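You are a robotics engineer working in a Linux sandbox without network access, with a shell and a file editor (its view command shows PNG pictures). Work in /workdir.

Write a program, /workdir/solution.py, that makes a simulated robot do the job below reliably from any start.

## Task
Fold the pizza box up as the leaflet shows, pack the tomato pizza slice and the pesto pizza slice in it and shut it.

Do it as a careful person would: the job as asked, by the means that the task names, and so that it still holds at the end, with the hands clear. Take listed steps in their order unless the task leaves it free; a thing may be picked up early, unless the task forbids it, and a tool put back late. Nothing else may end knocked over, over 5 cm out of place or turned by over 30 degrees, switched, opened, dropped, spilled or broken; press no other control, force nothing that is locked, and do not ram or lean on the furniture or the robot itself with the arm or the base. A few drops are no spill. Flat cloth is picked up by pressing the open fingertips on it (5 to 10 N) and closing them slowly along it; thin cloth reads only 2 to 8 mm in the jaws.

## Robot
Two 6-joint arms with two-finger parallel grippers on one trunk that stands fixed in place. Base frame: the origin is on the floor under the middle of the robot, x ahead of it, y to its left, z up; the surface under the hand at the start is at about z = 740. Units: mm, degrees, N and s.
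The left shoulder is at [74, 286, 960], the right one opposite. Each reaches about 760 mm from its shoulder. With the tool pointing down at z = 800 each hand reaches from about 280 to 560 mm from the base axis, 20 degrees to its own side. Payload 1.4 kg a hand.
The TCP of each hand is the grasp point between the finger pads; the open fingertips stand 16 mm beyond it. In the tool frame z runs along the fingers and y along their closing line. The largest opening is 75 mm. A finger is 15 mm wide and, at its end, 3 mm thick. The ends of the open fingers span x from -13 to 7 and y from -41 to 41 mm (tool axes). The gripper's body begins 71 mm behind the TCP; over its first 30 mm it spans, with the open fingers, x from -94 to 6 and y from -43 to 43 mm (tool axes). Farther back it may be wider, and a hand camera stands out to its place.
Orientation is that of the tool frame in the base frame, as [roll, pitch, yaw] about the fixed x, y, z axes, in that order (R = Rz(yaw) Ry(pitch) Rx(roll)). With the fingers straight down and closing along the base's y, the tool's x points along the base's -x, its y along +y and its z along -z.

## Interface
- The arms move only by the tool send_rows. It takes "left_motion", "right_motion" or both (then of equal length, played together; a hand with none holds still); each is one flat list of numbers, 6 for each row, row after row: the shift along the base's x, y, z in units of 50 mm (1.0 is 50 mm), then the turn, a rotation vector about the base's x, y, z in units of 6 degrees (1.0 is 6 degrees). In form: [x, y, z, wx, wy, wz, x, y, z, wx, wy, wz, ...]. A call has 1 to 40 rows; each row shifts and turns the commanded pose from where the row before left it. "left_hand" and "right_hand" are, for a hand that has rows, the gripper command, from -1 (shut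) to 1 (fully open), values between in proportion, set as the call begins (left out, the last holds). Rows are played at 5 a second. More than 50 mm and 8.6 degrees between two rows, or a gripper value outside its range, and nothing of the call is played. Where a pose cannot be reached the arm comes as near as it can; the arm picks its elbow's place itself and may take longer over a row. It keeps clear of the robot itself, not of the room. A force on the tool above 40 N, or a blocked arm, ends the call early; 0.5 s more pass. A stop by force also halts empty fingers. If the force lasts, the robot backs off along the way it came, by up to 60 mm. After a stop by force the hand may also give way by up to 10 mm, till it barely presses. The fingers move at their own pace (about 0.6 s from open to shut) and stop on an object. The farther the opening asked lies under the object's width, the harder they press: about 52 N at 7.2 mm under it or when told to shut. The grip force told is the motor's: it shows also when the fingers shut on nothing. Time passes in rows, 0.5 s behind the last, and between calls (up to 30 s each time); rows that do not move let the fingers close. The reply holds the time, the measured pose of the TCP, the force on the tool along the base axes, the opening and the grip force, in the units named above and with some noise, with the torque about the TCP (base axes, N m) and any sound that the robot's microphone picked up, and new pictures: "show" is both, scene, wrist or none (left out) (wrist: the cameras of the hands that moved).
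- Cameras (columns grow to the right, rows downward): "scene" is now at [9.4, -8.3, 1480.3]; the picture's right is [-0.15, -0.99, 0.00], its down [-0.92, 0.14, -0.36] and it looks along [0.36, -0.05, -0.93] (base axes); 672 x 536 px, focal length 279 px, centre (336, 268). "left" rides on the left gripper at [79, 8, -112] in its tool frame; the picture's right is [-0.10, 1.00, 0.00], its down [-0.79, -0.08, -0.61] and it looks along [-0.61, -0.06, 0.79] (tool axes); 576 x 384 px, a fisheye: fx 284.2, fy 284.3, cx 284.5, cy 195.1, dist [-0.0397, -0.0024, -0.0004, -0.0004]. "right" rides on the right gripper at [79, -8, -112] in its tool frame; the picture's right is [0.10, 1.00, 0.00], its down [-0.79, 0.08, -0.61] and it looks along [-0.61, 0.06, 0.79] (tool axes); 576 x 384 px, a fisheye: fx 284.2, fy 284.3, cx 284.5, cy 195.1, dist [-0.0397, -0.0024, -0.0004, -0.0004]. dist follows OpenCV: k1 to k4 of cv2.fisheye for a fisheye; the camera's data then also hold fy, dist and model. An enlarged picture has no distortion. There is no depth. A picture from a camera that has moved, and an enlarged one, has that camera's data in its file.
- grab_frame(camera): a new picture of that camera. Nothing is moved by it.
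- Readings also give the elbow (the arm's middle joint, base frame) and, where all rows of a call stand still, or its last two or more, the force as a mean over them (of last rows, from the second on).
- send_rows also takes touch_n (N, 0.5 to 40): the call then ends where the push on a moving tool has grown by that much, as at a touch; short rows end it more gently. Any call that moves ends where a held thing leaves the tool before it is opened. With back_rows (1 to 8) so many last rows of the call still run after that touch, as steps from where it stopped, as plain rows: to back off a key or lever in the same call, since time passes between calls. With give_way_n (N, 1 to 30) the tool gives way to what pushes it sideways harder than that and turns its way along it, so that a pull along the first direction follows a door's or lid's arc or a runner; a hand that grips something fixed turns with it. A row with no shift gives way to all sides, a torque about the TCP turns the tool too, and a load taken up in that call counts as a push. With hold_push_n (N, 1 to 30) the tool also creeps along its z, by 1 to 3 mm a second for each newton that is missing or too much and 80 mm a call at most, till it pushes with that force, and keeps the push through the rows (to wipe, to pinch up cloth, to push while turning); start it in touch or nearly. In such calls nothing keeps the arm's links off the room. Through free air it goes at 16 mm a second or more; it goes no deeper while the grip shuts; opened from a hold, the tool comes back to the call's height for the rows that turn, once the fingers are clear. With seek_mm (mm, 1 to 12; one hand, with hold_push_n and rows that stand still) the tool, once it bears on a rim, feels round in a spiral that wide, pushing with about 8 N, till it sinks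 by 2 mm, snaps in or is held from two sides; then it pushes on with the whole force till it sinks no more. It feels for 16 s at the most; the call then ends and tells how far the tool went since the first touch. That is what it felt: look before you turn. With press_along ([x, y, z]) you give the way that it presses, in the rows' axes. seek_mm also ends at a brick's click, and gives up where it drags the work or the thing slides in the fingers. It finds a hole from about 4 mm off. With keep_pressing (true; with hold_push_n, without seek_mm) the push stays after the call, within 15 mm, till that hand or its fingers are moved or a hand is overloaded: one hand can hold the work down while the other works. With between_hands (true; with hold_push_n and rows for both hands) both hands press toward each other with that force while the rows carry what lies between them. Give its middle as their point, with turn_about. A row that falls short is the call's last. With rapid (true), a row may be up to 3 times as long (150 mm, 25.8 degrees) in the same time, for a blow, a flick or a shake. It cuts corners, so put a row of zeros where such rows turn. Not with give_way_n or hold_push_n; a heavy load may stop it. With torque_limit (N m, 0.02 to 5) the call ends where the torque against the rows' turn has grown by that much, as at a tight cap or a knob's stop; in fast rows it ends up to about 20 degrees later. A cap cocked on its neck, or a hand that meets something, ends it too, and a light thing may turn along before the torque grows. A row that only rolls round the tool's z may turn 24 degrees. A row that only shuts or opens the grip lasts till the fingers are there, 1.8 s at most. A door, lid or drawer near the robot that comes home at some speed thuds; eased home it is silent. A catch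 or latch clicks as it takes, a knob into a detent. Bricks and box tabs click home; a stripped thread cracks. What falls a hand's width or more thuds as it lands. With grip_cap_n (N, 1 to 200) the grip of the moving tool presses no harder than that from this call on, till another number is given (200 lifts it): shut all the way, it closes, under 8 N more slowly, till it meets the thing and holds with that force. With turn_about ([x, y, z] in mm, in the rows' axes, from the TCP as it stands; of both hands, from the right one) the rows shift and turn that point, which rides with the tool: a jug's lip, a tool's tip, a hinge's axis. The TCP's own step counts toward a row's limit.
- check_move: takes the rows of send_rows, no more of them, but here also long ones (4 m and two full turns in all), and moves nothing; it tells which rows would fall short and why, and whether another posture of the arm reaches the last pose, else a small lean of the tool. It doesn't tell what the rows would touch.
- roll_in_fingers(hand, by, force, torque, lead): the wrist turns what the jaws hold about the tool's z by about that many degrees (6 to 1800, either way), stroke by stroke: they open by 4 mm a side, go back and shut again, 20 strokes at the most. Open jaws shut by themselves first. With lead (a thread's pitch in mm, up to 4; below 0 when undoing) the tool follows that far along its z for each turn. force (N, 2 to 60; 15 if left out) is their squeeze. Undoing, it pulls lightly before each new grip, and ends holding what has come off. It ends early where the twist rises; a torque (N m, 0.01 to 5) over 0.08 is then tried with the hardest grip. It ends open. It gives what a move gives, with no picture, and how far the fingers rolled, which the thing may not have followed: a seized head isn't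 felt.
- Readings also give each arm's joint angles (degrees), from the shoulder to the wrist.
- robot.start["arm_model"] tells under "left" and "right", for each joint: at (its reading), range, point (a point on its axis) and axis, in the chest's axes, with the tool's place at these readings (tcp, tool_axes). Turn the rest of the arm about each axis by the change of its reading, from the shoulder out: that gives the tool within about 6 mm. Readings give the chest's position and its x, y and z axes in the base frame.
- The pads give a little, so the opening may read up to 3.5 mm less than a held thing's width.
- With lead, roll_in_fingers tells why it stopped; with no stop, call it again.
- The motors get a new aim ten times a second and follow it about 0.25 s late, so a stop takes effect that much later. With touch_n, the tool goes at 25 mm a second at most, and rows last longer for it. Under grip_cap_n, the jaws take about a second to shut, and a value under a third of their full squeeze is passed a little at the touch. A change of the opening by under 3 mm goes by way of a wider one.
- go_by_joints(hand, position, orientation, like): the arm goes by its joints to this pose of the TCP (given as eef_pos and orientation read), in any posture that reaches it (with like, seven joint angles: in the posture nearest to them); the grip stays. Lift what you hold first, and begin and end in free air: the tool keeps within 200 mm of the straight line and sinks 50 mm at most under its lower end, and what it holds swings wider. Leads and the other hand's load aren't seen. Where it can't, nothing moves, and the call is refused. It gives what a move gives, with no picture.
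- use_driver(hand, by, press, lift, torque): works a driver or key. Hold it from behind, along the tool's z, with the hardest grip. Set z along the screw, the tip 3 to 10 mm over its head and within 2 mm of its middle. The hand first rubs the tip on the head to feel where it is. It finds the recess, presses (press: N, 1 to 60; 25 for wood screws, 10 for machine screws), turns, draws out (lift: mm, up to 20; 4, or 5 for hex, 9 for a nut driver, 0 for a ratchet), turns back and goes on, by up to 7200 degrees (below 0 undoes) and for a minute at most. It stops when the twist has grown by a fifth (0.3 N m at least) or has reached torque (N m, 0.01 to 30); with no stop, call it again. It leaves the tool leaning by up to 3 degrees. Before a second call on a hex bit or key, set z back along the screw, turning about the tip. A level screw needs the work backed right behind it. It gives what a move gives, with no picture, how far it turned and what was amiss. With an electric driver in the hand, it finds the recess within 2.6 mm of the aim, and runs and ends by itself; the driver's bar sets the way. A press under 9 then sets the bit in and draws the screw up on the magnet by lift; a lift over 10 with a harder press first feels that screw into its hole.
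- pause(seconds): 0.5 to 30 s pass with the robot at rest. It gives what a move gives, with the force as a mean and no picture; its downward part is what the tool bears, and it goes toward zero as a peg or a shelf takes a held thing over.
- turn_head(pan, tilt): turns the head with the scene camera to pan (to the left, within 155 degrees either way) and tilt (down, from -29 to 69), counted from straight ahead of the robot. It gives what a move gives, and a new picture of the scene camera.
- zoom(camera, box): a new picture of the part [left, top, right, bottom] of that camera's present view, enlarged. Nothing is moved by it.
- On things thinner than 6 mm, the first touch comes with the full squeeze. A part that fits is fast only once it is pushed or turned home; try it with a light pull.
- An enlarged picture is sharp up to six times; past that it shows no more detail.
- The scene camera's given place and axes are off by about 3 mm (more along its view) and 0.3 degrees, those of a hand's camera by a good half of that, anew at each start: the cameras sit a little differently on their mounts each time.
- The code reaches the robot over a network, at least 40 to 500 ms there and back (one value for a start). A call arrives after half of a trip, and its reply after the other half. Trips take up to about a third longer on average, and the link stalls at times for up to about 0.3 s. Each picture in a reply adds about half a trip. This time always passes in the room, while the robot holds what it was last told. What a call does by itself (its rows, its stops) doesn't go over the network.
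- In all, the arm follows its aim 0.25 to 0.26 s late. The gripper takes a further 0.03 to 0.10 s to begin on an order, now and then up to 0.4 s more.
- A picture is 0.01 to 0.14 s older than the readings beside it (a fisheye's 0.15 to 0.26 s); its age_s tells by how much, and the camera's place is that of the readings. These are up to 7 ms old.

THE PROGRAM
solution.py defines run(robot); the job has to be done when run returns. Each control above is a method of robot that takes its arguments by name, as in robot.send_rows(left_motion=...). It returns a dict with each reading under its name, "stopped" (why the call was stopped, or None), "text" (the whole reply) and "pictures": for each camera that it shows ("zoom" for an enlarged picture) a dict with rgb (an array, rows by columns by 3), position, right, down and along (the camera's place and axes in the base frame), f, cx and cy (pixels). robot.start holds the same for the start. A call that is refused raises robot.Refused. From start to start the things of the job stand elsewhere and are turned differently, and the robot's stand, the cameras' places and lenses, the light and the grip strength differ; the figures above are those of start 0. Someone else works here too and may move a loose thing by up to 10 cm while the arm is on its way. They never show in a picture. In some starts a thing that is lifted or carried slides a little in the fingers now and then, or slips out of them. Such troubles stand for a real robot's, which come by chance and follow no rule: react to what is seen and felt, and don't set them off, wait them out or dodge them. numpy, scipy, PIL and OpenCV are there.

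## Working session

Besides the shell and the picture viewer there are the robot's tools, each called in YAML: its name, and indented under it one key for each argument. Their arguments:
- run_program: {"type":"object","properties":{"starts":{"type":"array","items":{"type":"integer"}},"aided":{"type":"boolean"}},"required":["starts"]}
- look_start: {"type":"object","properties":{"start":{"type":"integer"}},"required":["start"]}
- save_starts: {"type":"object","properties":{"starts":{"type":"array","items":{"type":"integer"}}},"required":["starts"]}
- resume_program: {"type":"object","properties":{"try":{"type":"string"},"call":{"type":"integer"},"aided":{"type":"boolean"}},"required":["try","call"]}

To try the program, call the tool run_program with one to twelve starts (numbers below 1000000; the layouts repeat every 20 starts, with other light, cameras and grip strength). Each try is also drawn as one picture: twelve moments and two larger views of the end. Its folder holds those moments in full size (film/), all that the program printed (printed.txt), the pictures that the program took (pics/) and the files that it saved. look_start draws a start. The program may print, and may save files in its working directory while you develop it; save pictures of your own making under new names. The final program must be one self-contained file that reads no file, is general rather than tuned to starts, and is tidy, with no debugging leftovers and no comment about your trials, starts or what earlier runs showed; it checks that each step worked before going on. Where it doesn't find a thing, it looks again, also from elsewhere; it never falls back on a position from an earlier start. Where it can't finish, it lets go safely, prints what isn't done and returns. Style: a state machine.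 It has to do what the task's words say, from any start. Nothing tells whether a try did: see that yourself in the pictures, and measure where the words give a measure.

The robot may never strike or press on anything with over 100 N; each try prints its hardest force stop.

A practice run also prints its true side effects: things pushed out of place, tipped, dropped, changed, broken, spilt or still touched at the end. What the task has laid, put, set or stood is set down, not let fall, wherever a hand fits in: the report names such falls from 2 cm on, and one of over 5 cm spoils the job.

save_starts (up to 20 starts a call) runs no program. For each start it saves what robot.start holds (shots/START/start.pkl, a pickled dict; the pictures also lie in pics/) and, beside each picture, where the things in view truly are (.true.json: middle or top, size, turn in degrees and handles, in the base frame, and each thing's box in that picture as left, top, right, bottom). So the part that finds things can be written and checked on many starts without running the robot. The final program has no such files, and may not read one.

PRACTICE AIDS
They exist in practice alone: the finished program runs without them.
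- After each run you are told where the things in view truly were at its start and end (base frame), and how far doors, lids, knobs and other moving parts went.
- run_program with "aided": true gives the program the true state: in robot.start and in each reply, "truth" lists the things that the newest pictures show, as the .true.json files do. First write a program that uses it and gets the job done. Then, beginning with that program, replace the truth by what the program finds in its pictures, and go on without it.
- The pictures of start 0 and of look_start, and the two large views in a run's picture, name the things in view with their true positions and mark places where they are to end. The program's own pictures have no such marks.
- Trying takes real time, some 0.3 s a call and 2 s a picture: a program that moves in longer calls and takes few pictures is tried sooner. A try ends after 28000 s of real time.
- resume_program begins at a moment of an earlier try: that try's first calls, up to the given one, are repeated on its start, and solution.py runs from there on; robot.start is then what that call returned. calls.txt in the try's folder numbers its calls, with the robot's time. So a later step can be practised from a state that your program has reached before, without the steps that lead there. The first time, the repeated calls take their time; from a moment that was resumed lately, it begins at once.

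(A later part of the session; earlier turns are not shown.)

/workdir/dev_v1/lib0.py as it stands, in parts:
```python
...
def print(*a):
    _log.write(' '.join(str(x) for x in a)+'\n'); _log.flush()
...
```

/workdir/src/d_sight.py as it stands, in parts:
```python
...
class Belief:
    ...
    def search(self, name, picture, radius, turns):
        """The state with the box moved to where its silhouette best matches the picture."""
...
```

```bash
cd /workdir; cat src/k_job.py; cat src/g_places.py
```

```text
# --------------------------------------------------------------------------- the job

SIDES = ('side-', 'side+')
EARS = ('back ear-', 'back ear+', 'front ear-', 'front ear+')
State = namedtuple('State', 'words creases')
STATES = {
    'side_walls': State('the side walls are not up', SIDES),
    'ears': State('the ears are not folded in', EARS),
    'front_wall': State('the front wall is not rolled in with its tabs home', ('front', 'top', 'inner')),
    'lid_edges': State('the wings and the flap of the lid are not folded', ('wing-', 'wing+', 'flap')),
    'back_wall': State('the back wall is not up', ('back', 'lid')),
    'packing': State('the slices are not both packed', ()),
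    'shut': State('the lid is not shut', ('back', 'lid')),
}


class Job(Packer):
    """The state machine. Each state does one step, checks it and returns the next state."""

    def run(self):
        self.pending, state, setbacks = 'side_walls', 'survey', Counter()
        while state != 'done':
            self.pending = state if state in STATES else self.pending
            try:
                state = getattr(self, state)()
            except (Trouble, self.robot.Refused) as trouble:
                print('%s: %s' % (state, trouble))
                setbacks[self.pending] += 1
                if state == 'give_up':
                    break
                state = 'recover' if setbacks[self.pending] <= 6 else 'give_up'

    def let_go(self):
        if self.held:
            self.set_down()
        for hand, arm in sorted(self.arms.items(), key=lambda item: -item[1].pushing()[2]):
            if self.here(hand).t[2] < self.floor() + 15:
                arm.trim = np.zeros(6)
                self.do(hand, HOME, self.feasible(hand, self.here(hand)), step=6)
                self.do(hand, HOME, width=arm.width + 14, cap=200, still=2)
                for height in (12, 48):
                    if arm.squeeze > 2:
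                        self.do(hand, HOME, width=max(66, arm.width + 14), still=2)
                    self.lift_off(hand, height)

    def recover(self):
        """Lets go and doubts what was done last."""
        self.let_go()
        if self.pending == 'ears' and self.belief.finished.isdisjoint(EARS):
            self.pending = 'side_walls'
        if self.pending in ('side_walls', 'lid_edges'):
            self.belief.finished -= set(STATES[self.pending].creases)
        self.belief.unsettle(STATES[self.pending].creases, 20)
        self.belief.loosen(PLACE, [15, 15, 5, 0])
        return 'survey'

    def give_up(self):
        names = list(STATES)
        print('Not done: %s.' % '; '.join(STATES[name].words for name in names[names.index(self.pending):]))
        self.let_go()
        return 'done'

    def survey(self):
        scene = None
        for name, picture in self.views():
            scene = picture if name == 'scene' else scene
            if self.room and self.belief.update(name, picture) or self.belief.find(name, picture, HANDY):
                self.belief.room = Room(self.belief, scene)
                return 'calibrate'
        raise Trouble('the box is not found')

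    def calibrate(self):
        for hand in HANDS[::-1]:
            self.park(*set(HANDS) - {hand})
            self.belief.update(hand, self.overlook(hand, self.belief.box(50 * Y)))
        return self.pending

    def side_walls(self):
        for name in sorted(SIDES, key=lambda side: -self.choose(self.belief.box, self.stroke_role(side))[0]):
            self.fold(name, wanted=95, least=86, goal=160, hold=20)
        return 'ears'

    def ears(self):
        for name in EARS:
            if name not in self.belief.finished:
                self.fold_ear(name)
        return 'front_wall'

    def front_wall(self):
        if self.belief.angle('front') < 10:
            self.fold('top', wanted=20, least=14)
        if self.front_in():
            self.press_front(*self.arrange(pressing_role(HANDS[::-1], (0, -10, 10))))
        else:
            self.roll_front()
        return 'lid_edges'

    def lid_edges(self):
        for name in ('wing-', 'wing+'):
            self.fold(name, wanted=96, least=89, goal=162, hold=8)
        self.fold('flap', wanted=57, least=49, goal=105)
        return 'back_wall'

    def back_wall(self):
        self.raise_back()
        return 'packing'

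    def packing(self):
        self.find_slices()
        first, second = sorted(SLICES, key=lambda kind: kind not in self.boxed)
        for kind in (first, second, first):
            self.pack(kind)
        return 'shut'

    def shut(self):
        self.lower_lid()
        self.tuck_flap()
        self.check_lid()
        self.park(*HANDS)
        return 'done'


def run(robot):
    Job(robot).run()
# --------------------------------------------------------------------------- placing the box for a step

HANDY = (345, 100, 0)
SPOTS = sorted((flat(HANDY[0] + x, HANDY[1] + y, HANDY[2] + yaw) for x in range(-75, 121, 15)
                for y in range(-100, 201, 20) for yaw in range(-40, 41, 10)), key=lambda f: apart(f, flat(*HANDY)))
GOOD, FAIR = 7, 3


class Planner(Body):
    """Picks the hand and its posture for a step, and moves the box to where the step is easy.

    A role maps each option, a tuple that begins with a hand, to its poses in the box frame.
    Options are listed from the most to the least liked.
    """

    def ease(self, hand, pose, parts=slice(None)):
        """Room to spare at a pose, in degrees of joint travel or the like of it."""
        chain = self.belief.chain(hand)
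        q, ease = chain.inverse(pose)
        if ease < 0:
            return ease
        if self.room.hits(Frame(pose.R, pose.t)(HAND[parts])):
            return -5
        if pose.push is not None:
            angles, distance = chain.give(q, pose)
            q = q + angles
            ease = min(ease, chain.margin(q), (MOST_GIVE + 25 - distance) / 5)
        return min(ease, (off_platform(self.arms[hand].chain.forward(q)[0]) - self.caution) / 2)

    def choose(self, box, role, least=-99):
        """The most liked option that is easy with the box at a place, or else the easiest."""
        best = least, None
        for option, poses in role.items():
            ease = GOOD
            for pose in poses:
                ease = min(ease, self.ease(option[0], placed(box, pose)))
                if ease <= best[0]:
                    break
            else:
                best = ease, option
            if best[0] >= GOOD:
                break
        return best

    def best_spot(self, roles):
        """The place for the box that best serves some roles, and their ease there."""
        box, edges = self.belief.box, self.belief.edges()[::4]
        touching, best, worth = self.room.hits(box(edges)), (-3, box), -5
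        for spot in SPOTS:
            bar = worth + apart(spot, flat(*HANDY)) / 60
            if bar >= GOOD:
                break
            spot = Frame(spot.R, spot.t + Z * box.t[2])
            ease = min(GOOD, (self.room.margin(spot) - 80) / 6)
            if ease <= bar or self.room.hits(spot(edges)):
                continue
            for role in roles:
                if ease > bar:
                    ease = min(ease, self.choose(spot, role, bar)[0])
            if ease > bar and all(self.room.hits(between(box, spot, share)(edges)) <= touching
                                  for share in (0.2, 0.4, 0.6, 0.8)):
                best, worth = (ease, spot), worth + ease - bar
        return best

    def walls(self):
        return [sign for sign, name in ((-1, 'side-'), (1, 'side+')) if self.belief.angle(name) > 70]

    def empty(self):
        return True

    def arrange(self, *roles, leeway=50):
        """Moves the box if need be, parks the idle hand and returns an option for each role."""
        for attempt in range(5):
            box = self.belief.box
            eases, options = zip(*(self.choose(box, role) for role in roles))
            content = min(eases) >= FAIR and (not self.walls() or apart(box, flat(*HANDY)) < leeway)
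            ease, spot = (FAIR, box) if content else self.best_spot(roles)
            if min(eases) >= max(0, min(FAIR, ease - 1) - attempt) and (apart(box, spot) < leeway or attempt > 1):
                self.park(*set(HANDS) - {option[0] for option in options})
                return options if len(roles) > 1 else options[0]
            if ease < 0:
                break
            self.shift_box(spot)
        raise Trouble('no place is found for the box where the hands reach')

    def shift_box(self, goal):
        """Slides the box, held by a side wall or, while it is empty, by pressing on its floor."""
        box = self.belief.box
        grips = {(hand, x, yaw, lean): Pose(down(yaw, lean), vec(81.5 * x, -25, 25))
                 for lean in (0, 15, -15) for hand in HANDS for x in self.walls() for yaw in (90, -90)}
        if self.empty():
            grips.update({(hand, 0, yaw, lean): Pose(down(yaw, lean), vec(0, 20, 3 + 6 * abs(sin(lean))))
                          for lean in (0, 15, -15) for hand in HANDS for yaw in (90, -90)})
            grips.update({(hand, 0, yaw, 0): Pose(down(yaw), vec(0, 20, 3)) for hand in HANDS for yaw in (0, 180)})
        for share in (1, 0.6, 0.3):
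            end = between(box, goal, share)
            ease, option = self.choose(box, {option: [raised(pose, 50), pose, placed(box.inverse() * end, pose)]
                                             for option, pose in grips.items()})
            if ease >= FAIR:
                break
        if ease < 0:
            raise Trouble('the box is out of reach')
        (hand, wall, *_), pose = option, grips[option]
        self.park(*set(HANDS) - {hand})
        self.approach(hand, raised(pose, 50), 36 if wall else OPEN)
        (self.carry if wall else self.drag)(hand, pose, self.belief.box, end)
        self.belief.x[:3] = *end.t[:2], self.belief.x[2] + bearing(*(self.belief.box.R.T @ end.R)[:2, 0])
        self.belief.loosen(PLACE, [12, 12, 4, 0])
        self.look(hand, self.rise(hand))

    def carry(self, hand, pose, box, end):
        self.do(hand, box, raised(pose, 25), pose, step=12)
        self.do(hand, box, pose, width=0, still=2)
        self.do(hand, HOME, *(placed(between(box, end, share), pose) for share in (0.25, 0.5, 0.75, 1)),
                step=10, angle=3)
        self.do(hand, end, pose, width=26, still=1)

    def drag(self, hand, pose, box, end, press=16):
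        self.press_down(hand, box, pose, press)
        goal = placed(end, pose)
        push = unit(goal.t - box(pose.t)) * press * 0.45 - Z * press
        self.do(hand, HOME, *(placed(between(box, end, share), pose)._replace(push=push)
                              for share in (0.2, 0.4, 0.6, 0.8, 1)), step=8, angle=2)
        aim = goal.t
        for _ in range(3):
            miss = (goal.t - self.here(hand).t) * (1, 1, 0)
            if np.linalg.norm(miss) < 5:
                break
            aim = aim + miss
            self.do(hand, HOME, Pose(goal.R, aim, push), step=8)
        self.do(hand, HOME, self.here(hand)._replace(push=-Z * press), step=8)
```

```bash
cd /workdir; grep -n "NOTE" runs/080_start46/log.txt | cut -c1-170 | head -60; grep -n "NOTE" runs/080_start47/log.txt | cut -c1-170 | head -60; ls runs/080_start46 | head -80 | tr '\n' ' '
```

```text
32:  NOTE 350 stopped in row 2 (right hand): the held thing left the tool; the commanded pose is now the measured one
8:  NOTE 80 stopped in row 2 (left hand): the force on the tool passed its limit at 40 N (the readings are from after the stop); the commanded pose is now the measured on
calls.txt calltimes.txt cp_ears_123.pkl cp_front_wall_163.pkl cp_front_wall_254.pkl cp_front_wall_292.pkl cp_front_wall_328.pkl cp_front_wall_368.pkl cp_front_wall_406.pkl cp_front_wall_444.pkl cp_side_walls_6.pkl film film.png log.txt look_106.pkl look_107.pkl look_108.pkl look_109.pkl look_122.pkl look_123.pkl look_124.pkl look_129.pkl look_131.pkl look_138.pkl look_139.pkl look_146.pkl look_147.pkl look_154.pkl look_156.pkl look_163.pkl look_165.pkl look_166.pkl look_17.pkl look_175.pkl look_176.pkl look_177.pkl look_18.pkl look_186.pkl look_187.pkl look_188.pkl look_19.pkl look_197.pkl look_198.pkl look_199.pkl look_208.pkl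 look_209.pkl look_214.pkl look_215.pkl look_218.pkl look_244.pkl look_251.pkl look_252.pkl look_254.pkl look_255.pkl look_258.pkl look_28.pkl look_282.pkl look_289.pkl look_29.pkl look_290.pkl look_292.pkl look_293.pkl look_296.pkl look_3.pkl look_30.pkl look_318.pkl look_325.pkl look_326.pkl look_328.pkl look_329.pkl look_332.pkl look_356.pkl look_365.pkl look_366.pkl look_368.pkl look_369.pkl look_372.pkl look_396.pkl look_4.pkl look_403.pkl 
```

```bash
cd /workdir; W=190 sh L 080_start46 160 335; cat runs/080_start46/printed.txt | tail -12
```

```text
163 == ears t=565 T(368,113,1,-2,0) be+=89 be-=89 fe+=88 fe-=90 d(-7,1,1) 
175 top (left, -1, 0) 0->5 true 6 0 [368 111 -2] d(0,-2,0) 
186 top (left, -1, 0) 5->10 true 9 1 [370 115 -2] d(-1,-3,1) inner 6/1
197 top (left, -1, 0) 10->12 true 11 1 [372 117 -3] d(1,-2,0) 
208 top (left, -1, 0) 12->16 true 14 2 [372 121 -3] d(2,-2,-0) 
214 shift [372 121 -3] goal [345. 100.] 0 -> [341 102 0]
244 TROUBLE in front_wall [front_wall:1941, roll_front:1507, check_front:1516] the front wall has not stayed rolled in
248 == recover t=767 T(345,106,0,0,0) d(-0,-4,0) inner 64/79 top 55/18
251 == survey t=779 T(345,106,0,0,0) d(0,-1,1) 
254 == calibrate t=799 T(345,106,0,0,0) d(0,-0,1) inner 49/79 top 47/18
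282 TROUBLE in front_wall [front_wall:1941, roll_front:1507, check_front:1516] the front wall has not stayed rolled in
286 == recover t=870 T(345,109,0,0,0) d(-2,-2,1) inner 61/84 top 50/26
289 == survey t=882 T(345,109,0,0,0) d(1,-1,1) 
292 == calibrate t=903 T(345,109,0,0,0) d(1,-0,1) inner 44/84 top 61/26
318 TROUBLE in front_wall [front_wall:1941, roll_front:1507, check_front:1516] the front wall has not stayed rolled in
322 == recover t=971 T(345,112,1,0,0) d(-0,-3,0) inner 60/84 top 50/26
325 == survey t=983 T(345,112,1,0,0) d(1,-1,1) 
328 == calibrate t=1003 T(345,112,1,0,0) d(1,-1,1) inner 23/84 top 61/26
front_wall: the front wall has not stayed rolled in
front_wall: the front wall has not stayed rolled in
front_wall: the front wall has not stayed rolled in
front_wall: the front wall has not stayed rolled in
front_wall: the front wall has not stayed rolled in
front_wall: the front wall has not stayed rolled in
front_wall: the front wall has not stayed rolled in
Not done: the front wall is not rolled in with its tabs home; the wings and the flap of the lid are not folded; the back wall is not up; the slices are not both packed; the lid is not shut.
```

```bash
cd /workdir; cat runs/080_start47/printed.txt | tail -12;  ls runs/080_start47 | grep cp_ | tr '\n' ' '; W=190 sh L 080_start47 150 335
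```

```text
front_wall: the front wall has not stayed rolled in
front_wall: the front wall has not stayed rolled in
front_wall: the front wall has not stayed rolled in
front_wall: the front wall has not stayed rolled in
front_wall: the front wall has not stayed rolled in
front_wall: the front wall has not stayed rolled in
front_wall: the front wall has not stayed rolled in
Not done: the front wall is not rolled in with its tabs home; the wings and the flap of the lid are not folded; the back wall is not up; the slices are not both packed; the lid is not shut.
cp_ears_133.pkl cp_front_wall_185.pkl cp_front_wall_298.pkl cp_front_wall_336.pkl cp_front_wall_374.pkl cp_front_wall_412.pkl cp_front_wall_450.pkl cp_front_wall_486.pkl cp_side_walls_6.pkl 153 shift [348 101 11] goal [345. 100.] 10 -> [345 99 10]
175 shift [349 102 13] goal [315. 100.] 0 -> [315 100 0]
185 == ears t=593 T(333,100,0,-3,0) be+=88 be-=89 fe+=88 fe-=89 d(-2,-0,1) 
197 top (left, -1, 0) 0->5 true 6 -1 [335 97 -3] d(2,-4,0) inner 4/-1
208 top (left, -1, 0) 5->7 true 9 -1 [339 105 -3] d(4,-6,-0) inner 5/-1
219 top (left, -1, 0) 7->10 true 11 -1 [339 105 -3] d(5,-6,-0) 
230 top (left, -1, 0) 10->11 true 12 0 [340 115 -4] d(6,-6,-1) 
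241 top (left, -1, 0) 11->13 true 13 -1 [340 123 -4] d(7,-6,-1) 
252 top (left, -1, 0) 13->15 true 14 0 [339 135 -5] d(7,-5,-1) 
258 shift [339 135 -5] goal [345. 100.] 0 -> [346 101 0]
288 TROUBLE in front_wall [front_wall:1941, roll_front:1507, check_front:1516] the front wall has not stayed rolled in
292 == recover t=830 T(337,112,0,2,0) d(6,-9,-1) inner 64/81 top 55/16
295 == survey t=842 T(337,112,0,2,0) d(2,-2,0) 
298 == calibrate t=861 T(337,112,0,2,0) d(1,-2,-0) inner 58/81 top 39/16
326 TROUBLE in front_wall [front_wall:1941, roll_front:1507, check_front:1516] the front wall has not stayed rolled in
330 == recover t=930 T(336,116,0,2,0) d(0,-5,-0) inner 63/84 top 46/24
333 == survey t=941 T(336,116,0,2,0) d(2,-1,-0) 
```

```bash
cd /workdir; for r in 077 078 079 080; do for d in runs/${r}_*; do echo -n "${d#runs/}: "; grep ' stroke top\| top (' $d/log.txt | python3 -c "
import sys,re
o=''
for l in sys.stdin:
    m=re.search(r'top \(.(\w)\w+., (-?\d+), (-?\d+)\) (-?\d+)->(-?\d+) true (-?\d+) (-?\d+)',l)
    if m: o+=' %s%s/%s'%(m[1],m[6],m[7])
print(o,end='  ')"; grep -c "TROUBLE in front_wall" $d/log.txt; done; done
```

```text
077_start20:  l1/1 l3/-1 l4/-1 l4/-1 l5/-1 l5/-1 l6/-1 l7/-1 l7/-1 l8/-1 l9/-1 l9/-1 l10/-1 l12/1  0
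077_start21:  l2/0 l3/-1 l4/-1 l5/-1 l5/-1 l5/-1 l6/-1 l6/-1 l6/-1 l7/-1 l7/-1 l8/-1 l7/-1 l8/0 l8/-1 l9/-1 l8/-1 l9/-1 l9/-1 l10/-1 l10/-1 l10/-1 l12/-1  1
077_start23:  l1/1 l2/0 l3/-1 l2/-1 l2/-1 l3/-1 l4/-1 l3/-1 l4/-1 l4/-1 l4/0 l4/-1 l5/-1 l6/-1 l6/-1 l7/-1 l7/-1 l8/-1 l8/-1 l9/-1 l9/-1 l10/-1 l12/-1  1
077_start24:  l4/-1 l4/-1 l4/-1 l6/-1 l7/-1 l7/-1 l8/-1 l10/1 l11/-1  0
077_start25:  l1/0 l2/0 l4/0 l5/0 l5/0 l6/1 l6/1 l6/1 l7/1 l7/1 l8/1  1
077_start29:  l1/0 l2/0 l5/-1 l6/-1 l7/-1 l6/-1 l7/-1 l8/-1 l8/-1 l9/-1 l9/-1 l10/-1  0
077_start30:  l1/0 l1/0 l1/1 l2/0 l2/-1 l3/0 l3/-1 l3/-1 l3/-1 l4/-1 l4/-1 l4/-1 l4/-1 l5/-1 l5/-1 l5/0 l6/-1 l6/-1 l6/-1 l6/-1 l7/0 l6/-1 l7/-1 l7/-1 l7/-1 l7/-1 l7/0  7
077_start31:  l1/1 l2/0 l3/0 l3/-1 l4/-1 l4/-1 l4/-1 l5/-1 l5/-1 l6/-1 l6/-1 l7/-1 l7/-1 l8/-1 l9/-1 l9/-1 l9/-1 l9/-1 l9/-1 l11/-1 l13/-1  1
077_start33:   0
077_start36:  l1/0 l1/1 l1/0 l1/1 l0/0 l3/-1 l4/1 l6/-1 l6/-1 l7/-1 l9/1  0
077_start37:  l1/0 r2/-1 l3/-1 l3/-1 l4/-1 l5/-1 l6/-1 l7/-1 l7/-1 l8/-1 l9/-1 l10/-1  1
077_start39:  l1/0 l3/-1 l3/-1 l4/-1 l4/-1 l5/-1 l6/-1 l6/-1 l6/-1 l7/0 l7/-1 l8/-1 l8/-1 l10/1  1
078_start22:  l6/0 l8/1 l11/2 l12/2  1
078_start24:  l6/-1 l7/0 l9/0 l11/0 l12/1 l12/1 l13/1  0
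078_start26:  l6/0 l8/1 l10/2 l13/2  0
078_start27:  l5/-1 l8/-1 l10/-1 l12/-1 l13/0 l14/-1  0
078_start28:  l6/0 l9/1 l12/1 l13/3  0
078_start30:  l6/-1 l8/-1 l11/-1 l12/-1 l14/-1 l15/-1  0
078_start32:  l6/0 l10/2 l11/2 l13/3  0
078_start33:  l1/0 l4/-1 l7/0 l10/1 l10/1 l12/1 l12/1 l12/1  7
078_start34:  l6/-1 l9/1 l10/1 l12/1  0
078_start35:  l5/-1 l8/0 l11/-1 l13/-1 l15/-1  0
078_start38:  l5/-1 l8/0 l11/1 l12/1 l15/1  0
078_start41:  l6/-1 l8/-1 l10/-1 l13/-1 l14/-1 l16/-1  7
079_start27:  l6/-2 l9/-1 l10/-1 l13/-1 l14/-1 l14/0 l16/0  0
079_start33:  l6/0 l7/0 l10/1 l11/1 l11/2 l12/2 l11/1  0
079_start40:   0
079_start41:  l6/0 l9/1 l10/2 l12/2  0
079_start43:  l6/-1 l9/-1 l11/-1 l13/-1 l14/-1 l16/0  1
079_start45:  l5/-1 l9/0 l11/-1 l12/-1 l13/-1 l14/0 l15/-1  2
079_start49:  l7/0 l9/1 l10/1 l12/2 l14/2  0
079_start51:  l6/0 l9/1 l10/1 l11/2 l13/2  0
079_start53:  l4/0 l7/1 l8/2 l10/3 l11/3  0
079_start56:  l5/-1 l9/-1 l12/-1 l14/-1 l14/-1  0
079_start57:  l7/0 l10/1 l12/2  0
079_start59:   0
080_start40:  l6/0 l10/1 l12/2 l15/2  0
080_start42:  l4/-1 l8/-1 l11/-1 l14/-1 l16/-1  0
080_start44:  l5/-1 l6/-1 l10/-1 l12/-1 l13/-1 l15/-1  0
080_start46:  l6/0 l9/1 l11/1 l14/2  7
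080_start47:  l6/-1 l9/-1 l11/-1 l12/0 l13/-1 l14/0  7
080_start48:  l6/0 l9/1 l13/1 l14/2  0
080_start49:  l5/0 l8/0 l10/0 l12/1 l14/2  0
080_start50:  l6/-1 l8/0 l11/1 l13/1  0
080_start52:  l6/-1 l8/-1 l10/-1 l13/-1 l15/-1 l17/-1  0
080_start54:  l6/-1 l8/-1 l10/-1 l11/0 l12/0 l13/0 l14/-1  0
080_start58:  l5/0 l7/0 l10/2 l12/2  0
080_start59:  l4/0 l8/2 l10/3 l12/3  0
```

```bash
cd /workdir; cat dev/trace.py; cat mk.py; sed -n 1,200p src/b_blank.py
```

```text
# dev tracing
_take,_look,_arr,_stroke,_shift=Body.take,Body.look,Planner.arrange,Folder.stroke,Planner.shift_box
import sys as _sys
VERB=open('verb.txt','w'); LAST={}
def where():
    f=_sys._getframe(2); out=[]
    while f and len(out)<1:
        if f.f_code.co_name not in('take','send','move','do','reach','pause','look','approach','lift_off','park','tk','lk'): out.append('%s:%d'%(f.f_code.co_name,f.f_lineno))
        f=f.f_back
    return out[0]
def tk(s,r):
    _take(s,r); LAST['r']=r if r.get('truth') else LAST.get('r',r); I=s.belief.box.inverse(); o=''
    for h,a in s.arms.items():
        t=I*s.belief.tool(h)
        if t.t[2]<205: o+=' %s%s w%.1f g%.0f F%s W%d'%(h[0],t.t.round().astype(int),a.width,a.squeeze,(I.R@a.pushing()).round().astype(int),np.linalg.norm(r.get(h+'_wrist_force',[0])))
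    VERB.write('%d %s%s %s\n'%(s.robot.n,where(),o,tstr(r) if r.get('truth') else '')); VERB.flush(); return r
def diff(s):
    r=LAST['r']; b=truth(r).get('box')
    if not b: return ''
    return 'd(%.0f,%.0f,%.0f) '%tuple(s.belief.x[:3]-(b['centre'][:2]+[b['yaw']]))+' '.join('%s %d/%d'%(SH(n),round(s.belief.angle(n)),round(a)) for n,a in sorted(tangles(r).items()) if abs(a-s.belief.angle(n))>5)
_upd=Belief.update
def upd(B,name,pic,*a):
    pre=(B.x.copy(),B.P.copy(),freeze(B.palettes),freeze(B.arms)); f=_upd(B,name,pic,*a); n=JOB.robot.n
    pickle.dump((name,pre,LAST['r'].get('truth'),(pic.data['position'],pic.data.get('age_s',0)),dict(finished=set(B.finished))),open('look_%d.pkl'%n,'wb'))
    VERB.write('   LOOK %s %s %s\n'%(name,f and '%d/%d'%(f.agree.sum(),f.judged.sum()),diff(JOB))); return f
Belief.update=upd
def arr(s,*roles,**k):
    t=time.time(); o=_arr(s,*roles,**k); VERB.write('   ARRANGE %s at %s %.1fs\n'%(o,s.belief.x[:3],time.time()-t)); LAST['o']=o; return o
def shift(s,goal):
    b=s.belief.x[:3].copy(); _shift(s,goal); log(s.robot.n,'shift',b.round().astype(int),'goal',goal.t[:2],round(bearing(*goal.R[:2,0])),'->',s.belief.x[:3].round().astype(int))
def strk(s,name,goal,hold,along):
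    a=s.tilt(name); r=_stroke(s,name,goal,hold,along); T=tangles(LAST['r'])
    log(s.robot.n,'stroke',name,tuple(LAST['o']),'%d->%d'%(a,s.tilt(name)),'true',round(T.get(name,-99)),(round(T.get('inner',-99)) if name=='top' else ''),'bent %d'%goal if r else '',s.belief.x[:3].round().astype(int),diff(s)); return r
Body.take,Planner.arrange,Folder.stroke,Planner.shift_box=tk,arr,strk,shift
_sight,_pick,_lay=Packer.sight,Packer.pick,Packer.lay_in
def tsl(kind,inbox=False):
    T=truth(LAST['r']); t=T.get(kind+' pizza slice'); b=T.get('box')
    if not t: return ''
    F=flat(*t['centre'][:2],t['yaw'],t['foot_top_z'][0])
    if inbox and b: F=flat(*b['centre'][:2],b['yaw'],740).inverse()*F
    return 'true%s yaw %d tilt %d'%(F.t.round().astype(int),bearing(*F.R[:2,0]),t['tilt'])
def sight(s,kind,name,*a,**k):
    f=_sight(s,kind,name,*a,**k); VERB.write('   SIGHT %s %s %s %s\n'%(kind,name,f and '%s yaw %d'%(f.t.round().astype(int),bearing(*f.R[:2,0])),tsl(kind))); return f
def lay(s,kind,hold):
    _lay(s,kind,hold); log(s.robot.n,'laid',kind,tuple(hold),tsl(kind,True))
Packer.sight,Packer.lay_in=sight,lay
def staged(name):
    f=getattr(Job,name)
    def g(s):
        if name in STATES:
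            r=s.robot; s.robot=None; room=s.room; s.belief.room=None; pickle.dump((r.n,LAST['r'].get('time_s'),freeze(s),room and {k:(v.astype(np.uint16) if isinstance(v,np.ndarray) else v) for k,v in room.__dict__.items()}),open('cp_%s_%d.pkl'%(name,r.n),'wb')); s.robot=r; s.belief.room=room
        if name==STOP_AT: return 'done'
        try: r=f(s)
        except Exception as e:
            import traceback
            log(s.robot.n,'TROUBLE in',name,[x.name+':%d'%x.lineno for x in traceback.extract_tb(e.__traceback__) if x.name not in('g','do','move','send','arr','strk')][-3:],str(e)[:150]); raise
        log(s.robot.n,'==',name,'t=%d'%LAST['r'].get('time_s',0),tstr(LAST['r'],STATES[name].creases or ['top'] if name in STATES else ['xx']),diff(s)); return r
    setattr(Job,name,g)
for _n in list(STATES)+['survey','recover','calibrate']: staged(_n)
def run(robot):
    global JOB
    LAST['r']=robot.start
    if CHECKPOINT and robot.start['time_s']>5:
        import zlib
        cps=pickle.loads(zlib.decompress(base64.b64decode(CHECKPOINT))); q=np.array(robot.start['left_joint angles'])[JOINTS]
        def far(c): return sum(np.abs(thaw(c[1][2]).arms[h].q-np.array(robot.start[h+'_joint angles'])[JOINTS]).sum() for h in HANDS)
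        state,(n,t,st,room)=min(cps,key=far); JOB=thaw(st); JOB.robot=Spy(robot,n); JOB.__dict__.setdefault('boxed',set()); JOB.__dict__.setdefault('swept',False); JOB.__dict__.setdefault('handled',set()); JOB.__dict__.setdefault('carry_height',50); JOB.belief.arms=JOB.arms; JOB.belief.room=Room.__new__(Room); JOB.room.__dict__.update(room)
        JOB.survey=lambda:(JOB.__dict__.pop('survey'),state)[1]
    else: JOB=Job(Spy(robot))
    JOB.run()
import sys,glob,base64,pickle,zlib,os,re
# mk.py final | mk.py dev [stop_at] [checkpoint files...]
s=''.join(open(f).read().strip('\n')+'\n\n\n' for f in sorted(glob.glob('src/*.py')))
if sys.argv[1]!='final':
    cps=[(re.search(r'cp_(.*)_\d+',f).group(1),pickle.load(open(f,'rb'))) for f in sys.argv[3:]]
    cp=base64.b64encode(zlib.compress(pickle.dumps(cps))) if cps else None
    s+='STOP_AT=%r\nCHECKPOINT=%r\n'%(sys.argv[2] if len(sys.argv)>2 else None,cp)+open('dev/dbg.py').read()+open('dev/trace.py').read()
    if os.path.exists('dev/extra.py'): s+=open('dev/extra.py').read()
open('solution.py','w').write(s.rstrip()+'\n')
compile(s,'solution.py','exec')
# --------------------------------------------------------------------------- the blank

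HALF = 1.5


def mirror(outline):
    return [(-x, y) for x, y in outline[::-1]]


def symmetric(outline):
    return outline + mirror(outline)


SIDE = [(81.5, -83.2), (118, -83.2), (118, 83.2), (81.5, 83.2)]
FRONT_EAR = [(84, -83.2), (84, -129.3), (106.5, -129.3), (116.2, -110), (116.2, -83.2)]
BACK_EAR = [(84, 83.2), (116.2, 83.2), (116.2, 108), (106.5, 127.6), (84, 127.6)]
WING = [(77, 130), (82, 131), (88, 135), (95, 143.5), (106, 161.5), (106, 268.8), (77, 280)]

Panel = namedtuple('Panel', 'parent hinge axis outline')
PANELS = {
    'base': Panel(None, None, None, symmetric([(81.5, -86.6), (81.5, 86.6)])),
    'side+': Panel('base', vec(81.5, 0, 0), -Y, SIDE),
    'side-': Panel('base', vec(-81.5, 0, 0), Y, mirror(SIDE)),
    'front ear+': Panel('side+', vec(100, -83.2, 0), -X, FRONT_EAR),
    'front ear-': Panel('side-', vec(-100, -83.2, 0), -X, mirror(FRONT_EAR)),
    'back ear+': Panel('side+', vec(100, 83.2, 0), X, BACK_EAR),
    'back ear-': Panel('side-', vec(-100, 83.2, 0), X, mirror(BACK_EAR)),
    'front': Panel('base', vec(0, -86.6, 0), -X,
                   symmetric([(82.5, -123.7), (82.5, -91), (81, -86.6)])),
    'top': Panel('front', vec(0, -123.7, 0), -X, symmetric([(78, -130.5), (78, -123.7)])),
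    'inner': Panel('top', vec(0, -130.5, 0), -X, symmetric(
        [(26, -164), (28, -167), (60, -167), (62, -164), (75, -164), (78, -130.5)])),
    'back': Panel('base', vec(0, 86.6, 0), X, symmetric([(81, 86.6), (81, 123.7)])),
    'lid': Panel('back', vec(0, 123.7, 0), X, symmetric([(77, 123.7), (77, 286.9)])),
    'wing+': Panel('lid', vec(77, 210, 0), -Y, WING),
    'wing-': Panel('lid', vec(-77, 210, 0), Y, mirror(WING)),
    'flap': Panel('lid', vec(0, 286.9, 0), X, symmetric([(71.5, 286.9), (60.3, 315.5)])),
}
NAMES = list(PANELS)
CREASES = NAMES[1:]


def lineage(name):
    """The creases that carry a panel, its own first."""
    return [name] + lineage(PANELS[name].parent) if PANELS[name].parent else []


def panel_frames(angles):
    """Where each panel's part of the flat pattern lies in the box frame."""
    frames = {'base': flat(0, 0, 0, HALF)}
    for name, angle in zip(CREASES, angles):
        panel = PANELS[name]
        frames[name] = frames[panel.parent] * swing(panel.hinge, panel.axis, angle)
    return list(frames.values())


class Pattern:
    """The flat pattern as a lookup table, and points along all of its edges."""
    CORNER, SCALE, GAP = vec(-125, -175), 4, 4.0

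    def __init__(self):
        self.table = np.full((500 * self.SCALE, 250 * self.SCALE), 255, np.uint8)
        rows = []
        for label, panel in enumerate(PANELS.values()):
            outline = np.array(panel.outline, float)
            cv2.fillPoly(self.table, [np.round((outline - self.CORNER) * self.SCALE).astype(np.int32)], label)
            for a, b in zip(outline, np.roll(outline, -1, 0)):
                length, along = np.linalg.norm(b - a), unit(b - a)
                count = int(length / self.GAP - 0.2)
                rows += [[label, *(a + along * (1 + (i + 0.5) / count * (length - 2))), 0, *along, 0]
                         for i in range(count)]
        rows = np.array(rows)
        self.owner, self.points, self.along = rows[:, 0].astype(int), rows[:, 1:4], rows[:, 4:7]
        self.outward = np.cross(self.along, Z)
        self.carries = np.array([[c in lineage(n) for c in CREASES] for n in NAMES])

    def label(self, xy):
        index = (xy - self.CORNER) * self.SCALE + 0.5
        index = np.clip(index, 0, vec(*self.table.shape[::-1]) - 1).astype(int)
        return self.table[index[..., 1], index[..., 0]]

    def cast(self, frames, eye, rays, skip=None, panels=None):
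        """How far along each ray the first panel lies, and which it is (-1 for none)."""
        reach, which = np.full(len(rays), np.inf), np.full(len(rays), -1)
        for k in range(len(frames)) if panels is None else panels:
            start, way = frames[k].inverse()(eye), rays @ frames[k].R
            for face in (-HALF, 0, HALF):
                s = (face - start[2]) / (way[:, 2] + 1e-9)
                hit = (self.label(start[:2] + s[:, None] * way[:, :2]) == k) & (s > 0) & (s < reach)
                if skip is not None:
                    hit &= skip != k
                reach[hit], which[hit] = s[hit], k
        return reach, which


PATTERN = Pattern()
```

```bash
cd /workdir; sh V 080_start46 215 246 front,top,inner,side,fe | grep -v LOOK | cut -c1-170; echo; grep -n "== ears\|shift\|== front" runs/080_start48/log.txt
```

```text
215 travel l[-2 37 73] w0.0 g42 F[0 -1 -1] W0 T(345,103,1,0,0) fe+=88 fe-=89 inner=2 side+=91 side-=87 top=14
216 press_down l[-2 38 14] w0.0 g42 F[0 -1 -1] W0 T(345,103,1,0,0) fe+=88 fe-=89 side+=91 side-=87 top=14
217 press_down l[-4 41 0] w0.0 g42 F[-1 -1 -20] W17 T(345,103,0,0,0) fe+=88 fe-=89 side+=91 side-=87 top=14
218 travel l[-4 41 0] w0.0 g42 F[-1 0 -20] W17 r[-2 -180 46] w0.0 g43 F[0 0 0] W0 T(345,103,0,0,0) fe+=88 fe-=89 inner=2 side+=91 side-=87 top=14
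219 roll_front l[-4 42 0] w0.0 g42 F[-1 0 -20] W18 r[0 -161 1] w0.0 g42 F[0 2 -2] W4 T(345,103,0,0,0) fe+=88 fe-=89 inner=2 side+=91 side-=87 top=13
220 roll_front l[-4 42 0] w0.0 g43 F[-1 0 -20] W17 r[0 -161 1] w0.0 g42 F[0 3 -2] W2 T(345,103,0,0,0) fe+=88 fe-=89 inner=2 side+=91 side-=87 top=13
221 roll_front l[-4 42 0] w0.0 g42 F[-1 0 -20] W19 r[-4 -157 5] w0.0 g42 F[0 4 -1] W3 T(345,103,0,0,0) fe+=88 fe-=89 inner=4 side+=91 side-=87 top=17
222 roll_front l[-4 42 0] w0.0 g42 F[-1 0 -20] W18 r[-3 -146 25] w0.0 g42 F[0 4 -1] W4 T(345,103,0,0,0) front=8 fe+=88 fe-=89 inner=10 side+=91 side-=87 top=29
223 roll_front l[-4 42 0] w0.0 g42 F[-1 0 -20] W17 r[-3 -133 40] w0.0 g42 F[0 4 0] W5 T(345,103,0,0,0) front=18 fe+=88 fe-=89 inner=14 side+=91 side-=87 top=37
224 roll_front l[-4 42 0] w0.0 g42 F[-1 0 -20] W18 r[0 -131 44] w35.9 g0 F[0 3 1] W2 T(345,103,0,0,0) front=43 fe+=88 fe-=89 inner=13 side+=91 side-=87 top=40
225 roll_front l[-4 42 0] w0.0 g42 F[-1 0 -20] W18 r[2 -109 56] w35.9 g0 F[0 2 1] W2 T(345,103,0,0,0) front=69 fe+=88 fe-=89 inner=9 side+=91 side-=87 top=30
226 roll_front l[-4 42 0] w0.0 g42 F[-1 0 -20] W18 r[2 -96 56] w36.0 g0 F[0 3 -1] W4 T(345,103,0,0,0) front=80 fe+=89 fe-=89 inner=9 side+=91 side-=87 top=30
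227 roll_front l[-4 42 0] w0.0 g43 F[-1 -1 -20] W17 r[2 -84 55] w36.0 g0 F[0 1 -1] W2 T(345,103,0,0,0) front=91 fe+=90 fe-=90 inner=9 side+=91 side-=87 top=31
228 roll_front l[-4 42 0] w0.0 g42 F[-1 -1 -20] W19 r[2 -81 53] w36.0 g0 F[0 1 -3] W3 T(345,103,0,0,0) front=91 fe+=90 fe-=90 inner=12 side+=91 side-=87 top=39
229 roll_front l[-4 42 0] w0.0 g42 F[-1 -1 -20] W18 r[2 -76 47] w36.1 g0 F[0 1 -4] W6 T(345,103,0,0,0) front=91 fe+=90 fe-=90 inner=14 side+=91 side-=87 top=55
230 roll_front l[-4 42 0] w0.0 g42 F[-1 0 -20] W18 r[2 -74 40] w36.1 g0 F[0 0 -4] W4 T(345,103,0,0,0) front=91 fe+=90 fe-=90 inner=14 side+=91 side-=88 top=74
231 roll_front l[-4 42 0] w0.0 g42 F[-1 0 -20] W18 r[2 -76 28] w36.0 g1 F[0 -1 -6] W3 T(345,103,0,0,0) front=90 fe+=90 fe-=90 inner=14 side+=91 side-=89 top=92
232 roll_front l[-4 42 0] w0.0 g42 F[-1 0 -20] W17 r[2 -78 22] w35.7 g1 F[0 -1 -8] W6 T(345,103,0,0,0) front=91 fe+=90 fe-=90 inner=19 side+=91 side-=90 top=98
233 roll_front l[-4 42 0] w0.0 g43 F[-1 0 -20] W18 r[2 -75 22] w28.9 g5 F[0 0 -8] W7 T(345,103,0,0,0) front=91 fe+=90 fe-=90 inner=21 side+=91 side-=90 top=98
234 roll_front l[-4 42 0] w0.0 g42 F[-1 0 -20] W16 r[1 -77 -1] w28.5 g2 F[0 -1 -7] W7 T(345,103,0,0,0) front=90 fe+=90 fe-=90 inner=49 side+=91 side-=90 top=98
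235 roll_front l[-4 42 0] w0.0 g42 F[-1 -1 -20] W17 r[1 -79 3] w29.9 g21 F[0 0 0] W3 T(345,103,0,0,0) front=81 fe+=89 fe-=88 inner=122 side+=91 side-=88 top=7
236 roll_front l[-4 42 0] w0.0 g42 F[-1 0 -20] W18 r[-1 -77 6] w29.7 g52 F[0 -1 0] W2 T(345,103,0,0,0) front=81 fe+=89 fe-=88 inner=125 side+=91 side-=88 top=3
237 roll_front l[-4 42 0] w0.0 g42 F[-1 0 -20] W18 r[0 -77 6] w29.7 g51 F[0 -1 1] W2 T(345,103,0,0,0) front=81 fe+=89 fe-=89 inner=125 side+=91 side-=88 top=2
238 roll_front l[-4 42 0] w0.0 g42 F[-1 -1 -20] W17 r[0 -77 6] w29.7 g52 F[0 -1 1] W1 T(345,103,0,0,0) front=81 fe+=89 fe-=89 inner=125 side+=91 side-=88 top=2
239 roll_front l[-4 42 0] w0.0 g43 F[-1 -1 -20] W18 r[0 -77 6] w29.7 g52 F[0 -1 1] W1 T(345,103,0,0,0) front=81 fe+=89 fe-=89 inner=125 side+=91 side-=88 top=2
240 roll_front l[-4 42 0] w0.0 g42 F[-1 0 -20] W18 r[-1 -78 -3] w27.4 g48 F[0 -1 -16] W16 T(345,103,0,0,0) front=84 fe+=89 fe-=89 inner=132 side+=91 side-=90
241 roll_front l[-4 42 0] w0.0 g42 F[-1 0 -20] W18 r[-1 -78 -1] w27.4 g48 F[0 -1 -6] W5 T(345,103,0,0,0) front=84 fe+=89 fe-=89 inner=132 side+=91 side-=90
242 roll_front l[-4 42 0] w0.0 g43 F[-1 0 -20] W19 r[-1 -78 1] w27.4 g48 F[0 -1 0] W2 T(345,103,0,0,0) front=84 fe+=89 fe-=89 inner=133 side+=91 side-=90
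243 roll_front l[-4 42 0] w0.0 g43 F[-1 0 -20] W18 r[1 -76 2] w66.0 g0 F[0 1 -2] W1 T(345,103,0,0,0) front=54 fe+=88 fe-=89 inner=79 side+=91 side-=87 top=16
244 rise l[-4 42 0] w0.0 g42 F[-1 0 -20] W18 r[0 -74 103] w66.0 g0 F[0 0 2] W0 T(345,103,0,0,0) front=52 fe+=88 fe-=89 inner=79 side+=91 side-=87 top=18
245 let_go l[-5 42 2] w0.0 g42 F[0 0 -3] W2 r[0 -71 105] w66.0 g0 F[0 0 2] W0 T(345,104,0,0,0) front=52 fe+=88 fe-=89 inner=79 side+=91 side-=87 top=18
246 let_go l[-5 39 4] w13.5 g0 F[0 1 -4] W2 r[0 -71 105] w66.0 g0 F[0 0 1] W0 T(345,106,0,0,0) front=52 fe+=88 fe-=89 inner=79 side+=91 side-=87 top=18

6:50 shift [282 194  48] goal [345. 120.] 0 -> [345 117  -1]
8:67 shift [336 120  -1] goal [345. 120.] 0 -> [345 118  -1]
13:144 shift [353 114   9] goal [330. 120.] 0 -> [329 119   0]
14:153 == ears t=517 T(332,111,1,-1,0) be+=83 be-=88 fe+=89 fe-=90 d(-2,1,-0) 
20:235 == front_wall t=721 T(334,125,0,-2,0) front=89 fe+=89 fe-=89 inner=98 top=81 d(1,4,-2) inner 89/98 top 89/81
21:242 shift [335 129  -4] goal [345. 100.] -10 -> [340  99 -10]
33:360 shift [327  93  -9] goal [345. 100.] 0 -> [346  99   0]
```

```bash
cd /workdir; cat dev/dbg.py; cat t/lk.py
```

```text
import pickle, base64, io, time
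T0=time.time(); CALLS=open('calltimes.txt','w')
np.set_printoptions(precision=1,suppress=True,linewidth=200)
_log=open('log.txt','w')
def log(*a):
    _log.write(' '.join(str(x) for x in a)+'\n'); _log.flush()
TN={'right side':'side+','left side':'side-','right front ear':'front ear+','left front ear':'front ear-','right back ear':'back ear+','left back ear':'back ear-','front wall':'front','wall top':'top','inner wall':'inner','back wall':'back','lid':'lid','right lid wing':'wing+','left lid wing':'wing-','lid flap':'flap'}
SH=lambda n:n.replace('front ear','fe').replace('back ear','be')
def truth(r): return {t['name'].replace('pizza box ','').replace('pizza box','box'):t for t in r.get('truth',[])}
def tangles(r): return {TN[n]:t['now'] for n,t in truth(r).items() if n in TN}
def tstr(r,only=None):
    b=truth(r).get('box')
    return ('T(%d,%d,%d,%d,%d) '%(*b['centre'][:2],b['centre'][2]-741,b['yaw'],b['tilt']) if b else 'T ')+' '.join('%s=%d'%(SH(n),round(a)) for n,a in sorted(tangles(r).items()) if abs(a)>1.5 and (not only or any(o in n for o in only)))
def bstr(B,only=None): return 'B(%.0f,%.0f,%.1f) '%tuple(B.x[:3])+' '.join('%s=%d'%(SH(n),round(B.angle(n))) for n in sorted(CREASES) if abs(B.angle(n))>1.5 and (not only or any(o in n for o in only)))
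class Spy:
    """counts calls, logs notes"""
    def __init__(s,robot,n=0): s.r=robot; s.start=robot.start; s.Refused=robot.Refused; s.n=n
    def __getattr__(s,name):
        def call(**k):
            t=time.time(); r=getattr(s.r,name)(**k); s.n+=1; CALLS.write('%d %s at %.1f took %.1f sim %.1f pics %d\n'%(s.n,name,t-T0,time.time()-t,r.get('time_s',0),len(r.get('pictures') or {}))); CALLS.flush()
            if name!='check_move':
              for l in r['text'].split('\n'):
                if not l.startswith(('time_s','left_','right_','chest','head pan','left joints allow','right joints allow','stops so far')) and name!='zoom': log('  NOTE',s.n,l[:200])
            return r
        return call
def overlay(B,name,pic,fit=None):
    im=cv2.resize(pic.data['rgb'],None,fx=2,fy=2,interpolation=cv2.INTER_CUBIC); x=B.x if fit is None else fit.x
    idx,own,al,asd,fac,ont=B.outline(name,pic,x)
    if len(idx):
      pts=B.linearise(name,pic,x,idx,own,np.zeros(2))[2]; u=pic.project(B.camera(name,pic,x)[0].inverse()(pts))
      good=set(fit.index[fit.agree]) if fit else set()
      for i,p,o in zip(idx,u,ont): cv2.circle(im,(int(p[0]*2+1),int(p[1]*2+1)),2,(0,0,255) if i in good else (255,0,0) if o else (255,0,255),-1)
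    return im
def save(job,tag):
    r=job.robot; job.robot=None; rep=job.__dict__.pop('reply',None); job.__dict__.pop('picture',None)
    pickle.dump((r.n,freeze(job)),open('cp_%s.pkl'%tag,'wb')); job.robot=r; job.reply=rep; log('== checkpoint',tag,'call',r.n)
def freeze(o):
    if isinstance(o,(Frame,Pose)): return ('@',type(o).__name__,[freeze(v) for v in o])
    if isinstance(o,np.ndarray): return ('#',o.tolist())
    if isinstance(o,np.generic): return o.item()
    if isinstance(o,dict): return {k:freeze(v) for k,v in o.items()}
    if isinstance(o,list): return [freeze(v) for v in o]
    if isinstance(o,tuple) and hasattr(o,'_fields'): return ('@',type(o).__name__,[freeze(v) for v in o])
    if hasattr(o,'__dict__') and type(o).__name__ in globals(): return ('$',type(o).__name__,freeze(o.__dict__))
    return o
def thaw(o):
    if isinstance(o,tuple) and o and isinstance(o[0],str):
        if o[0]=='@': return globals()[o[1]](*[thaw(v) for v in o[2]])
        if o[0]=='#': return np.array(o[1])
        if o[0]=='$':
            c=globals()[o[1]]; r=c.__new__(c); r.__dict__.update(thaw(o[2])); return r
    if isinstance(o,dict): return {k:thaw(v) for k,v in o.items()}
    if isinstance(o,list): return [thaw(v) for v in o]
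    return o
def restore(robot):
    n,st=pickle.loads(base64.b64decode(CHECKPOINT)); job=thaw(st); job.robot=Spy(robot,n); job.belief.arms=job.arms; job.reply=robot.start
    return job
exec(open('/workdir/t/look.py').read().split("if __name__")[0])
ims=[]
for a in sys.argv[1:]:
    run,n=a.split(':'); B,name,pic,T=replay(run,int(n)); s=bstr(B); f=B.fit(name,pic); g=B.update(name,pic)
    print(a,name,s,'|',tstr(T),'| first',f.agree.sum(),f.judged.sum(),'after',g and '%d/%d %s'%(g.agree.sum(),g.judged.sum(),bstr(B)))
    im=cv2.resize(overlay(B,name,pic,g or f),(691,461),interpolation=cv2.INTER_AREA); cv2.putText(im,a[4:],(5,20),0,0.6,(255,255,0),2); ims.append(im)
if len(ims)%2: ims.append(ims[0]*0)
Image.fromarray(np.vstack([np.hstack(ims[i:i+2]) for i in range(0,len(ims),2)])).save('/tmp/a.png')
```

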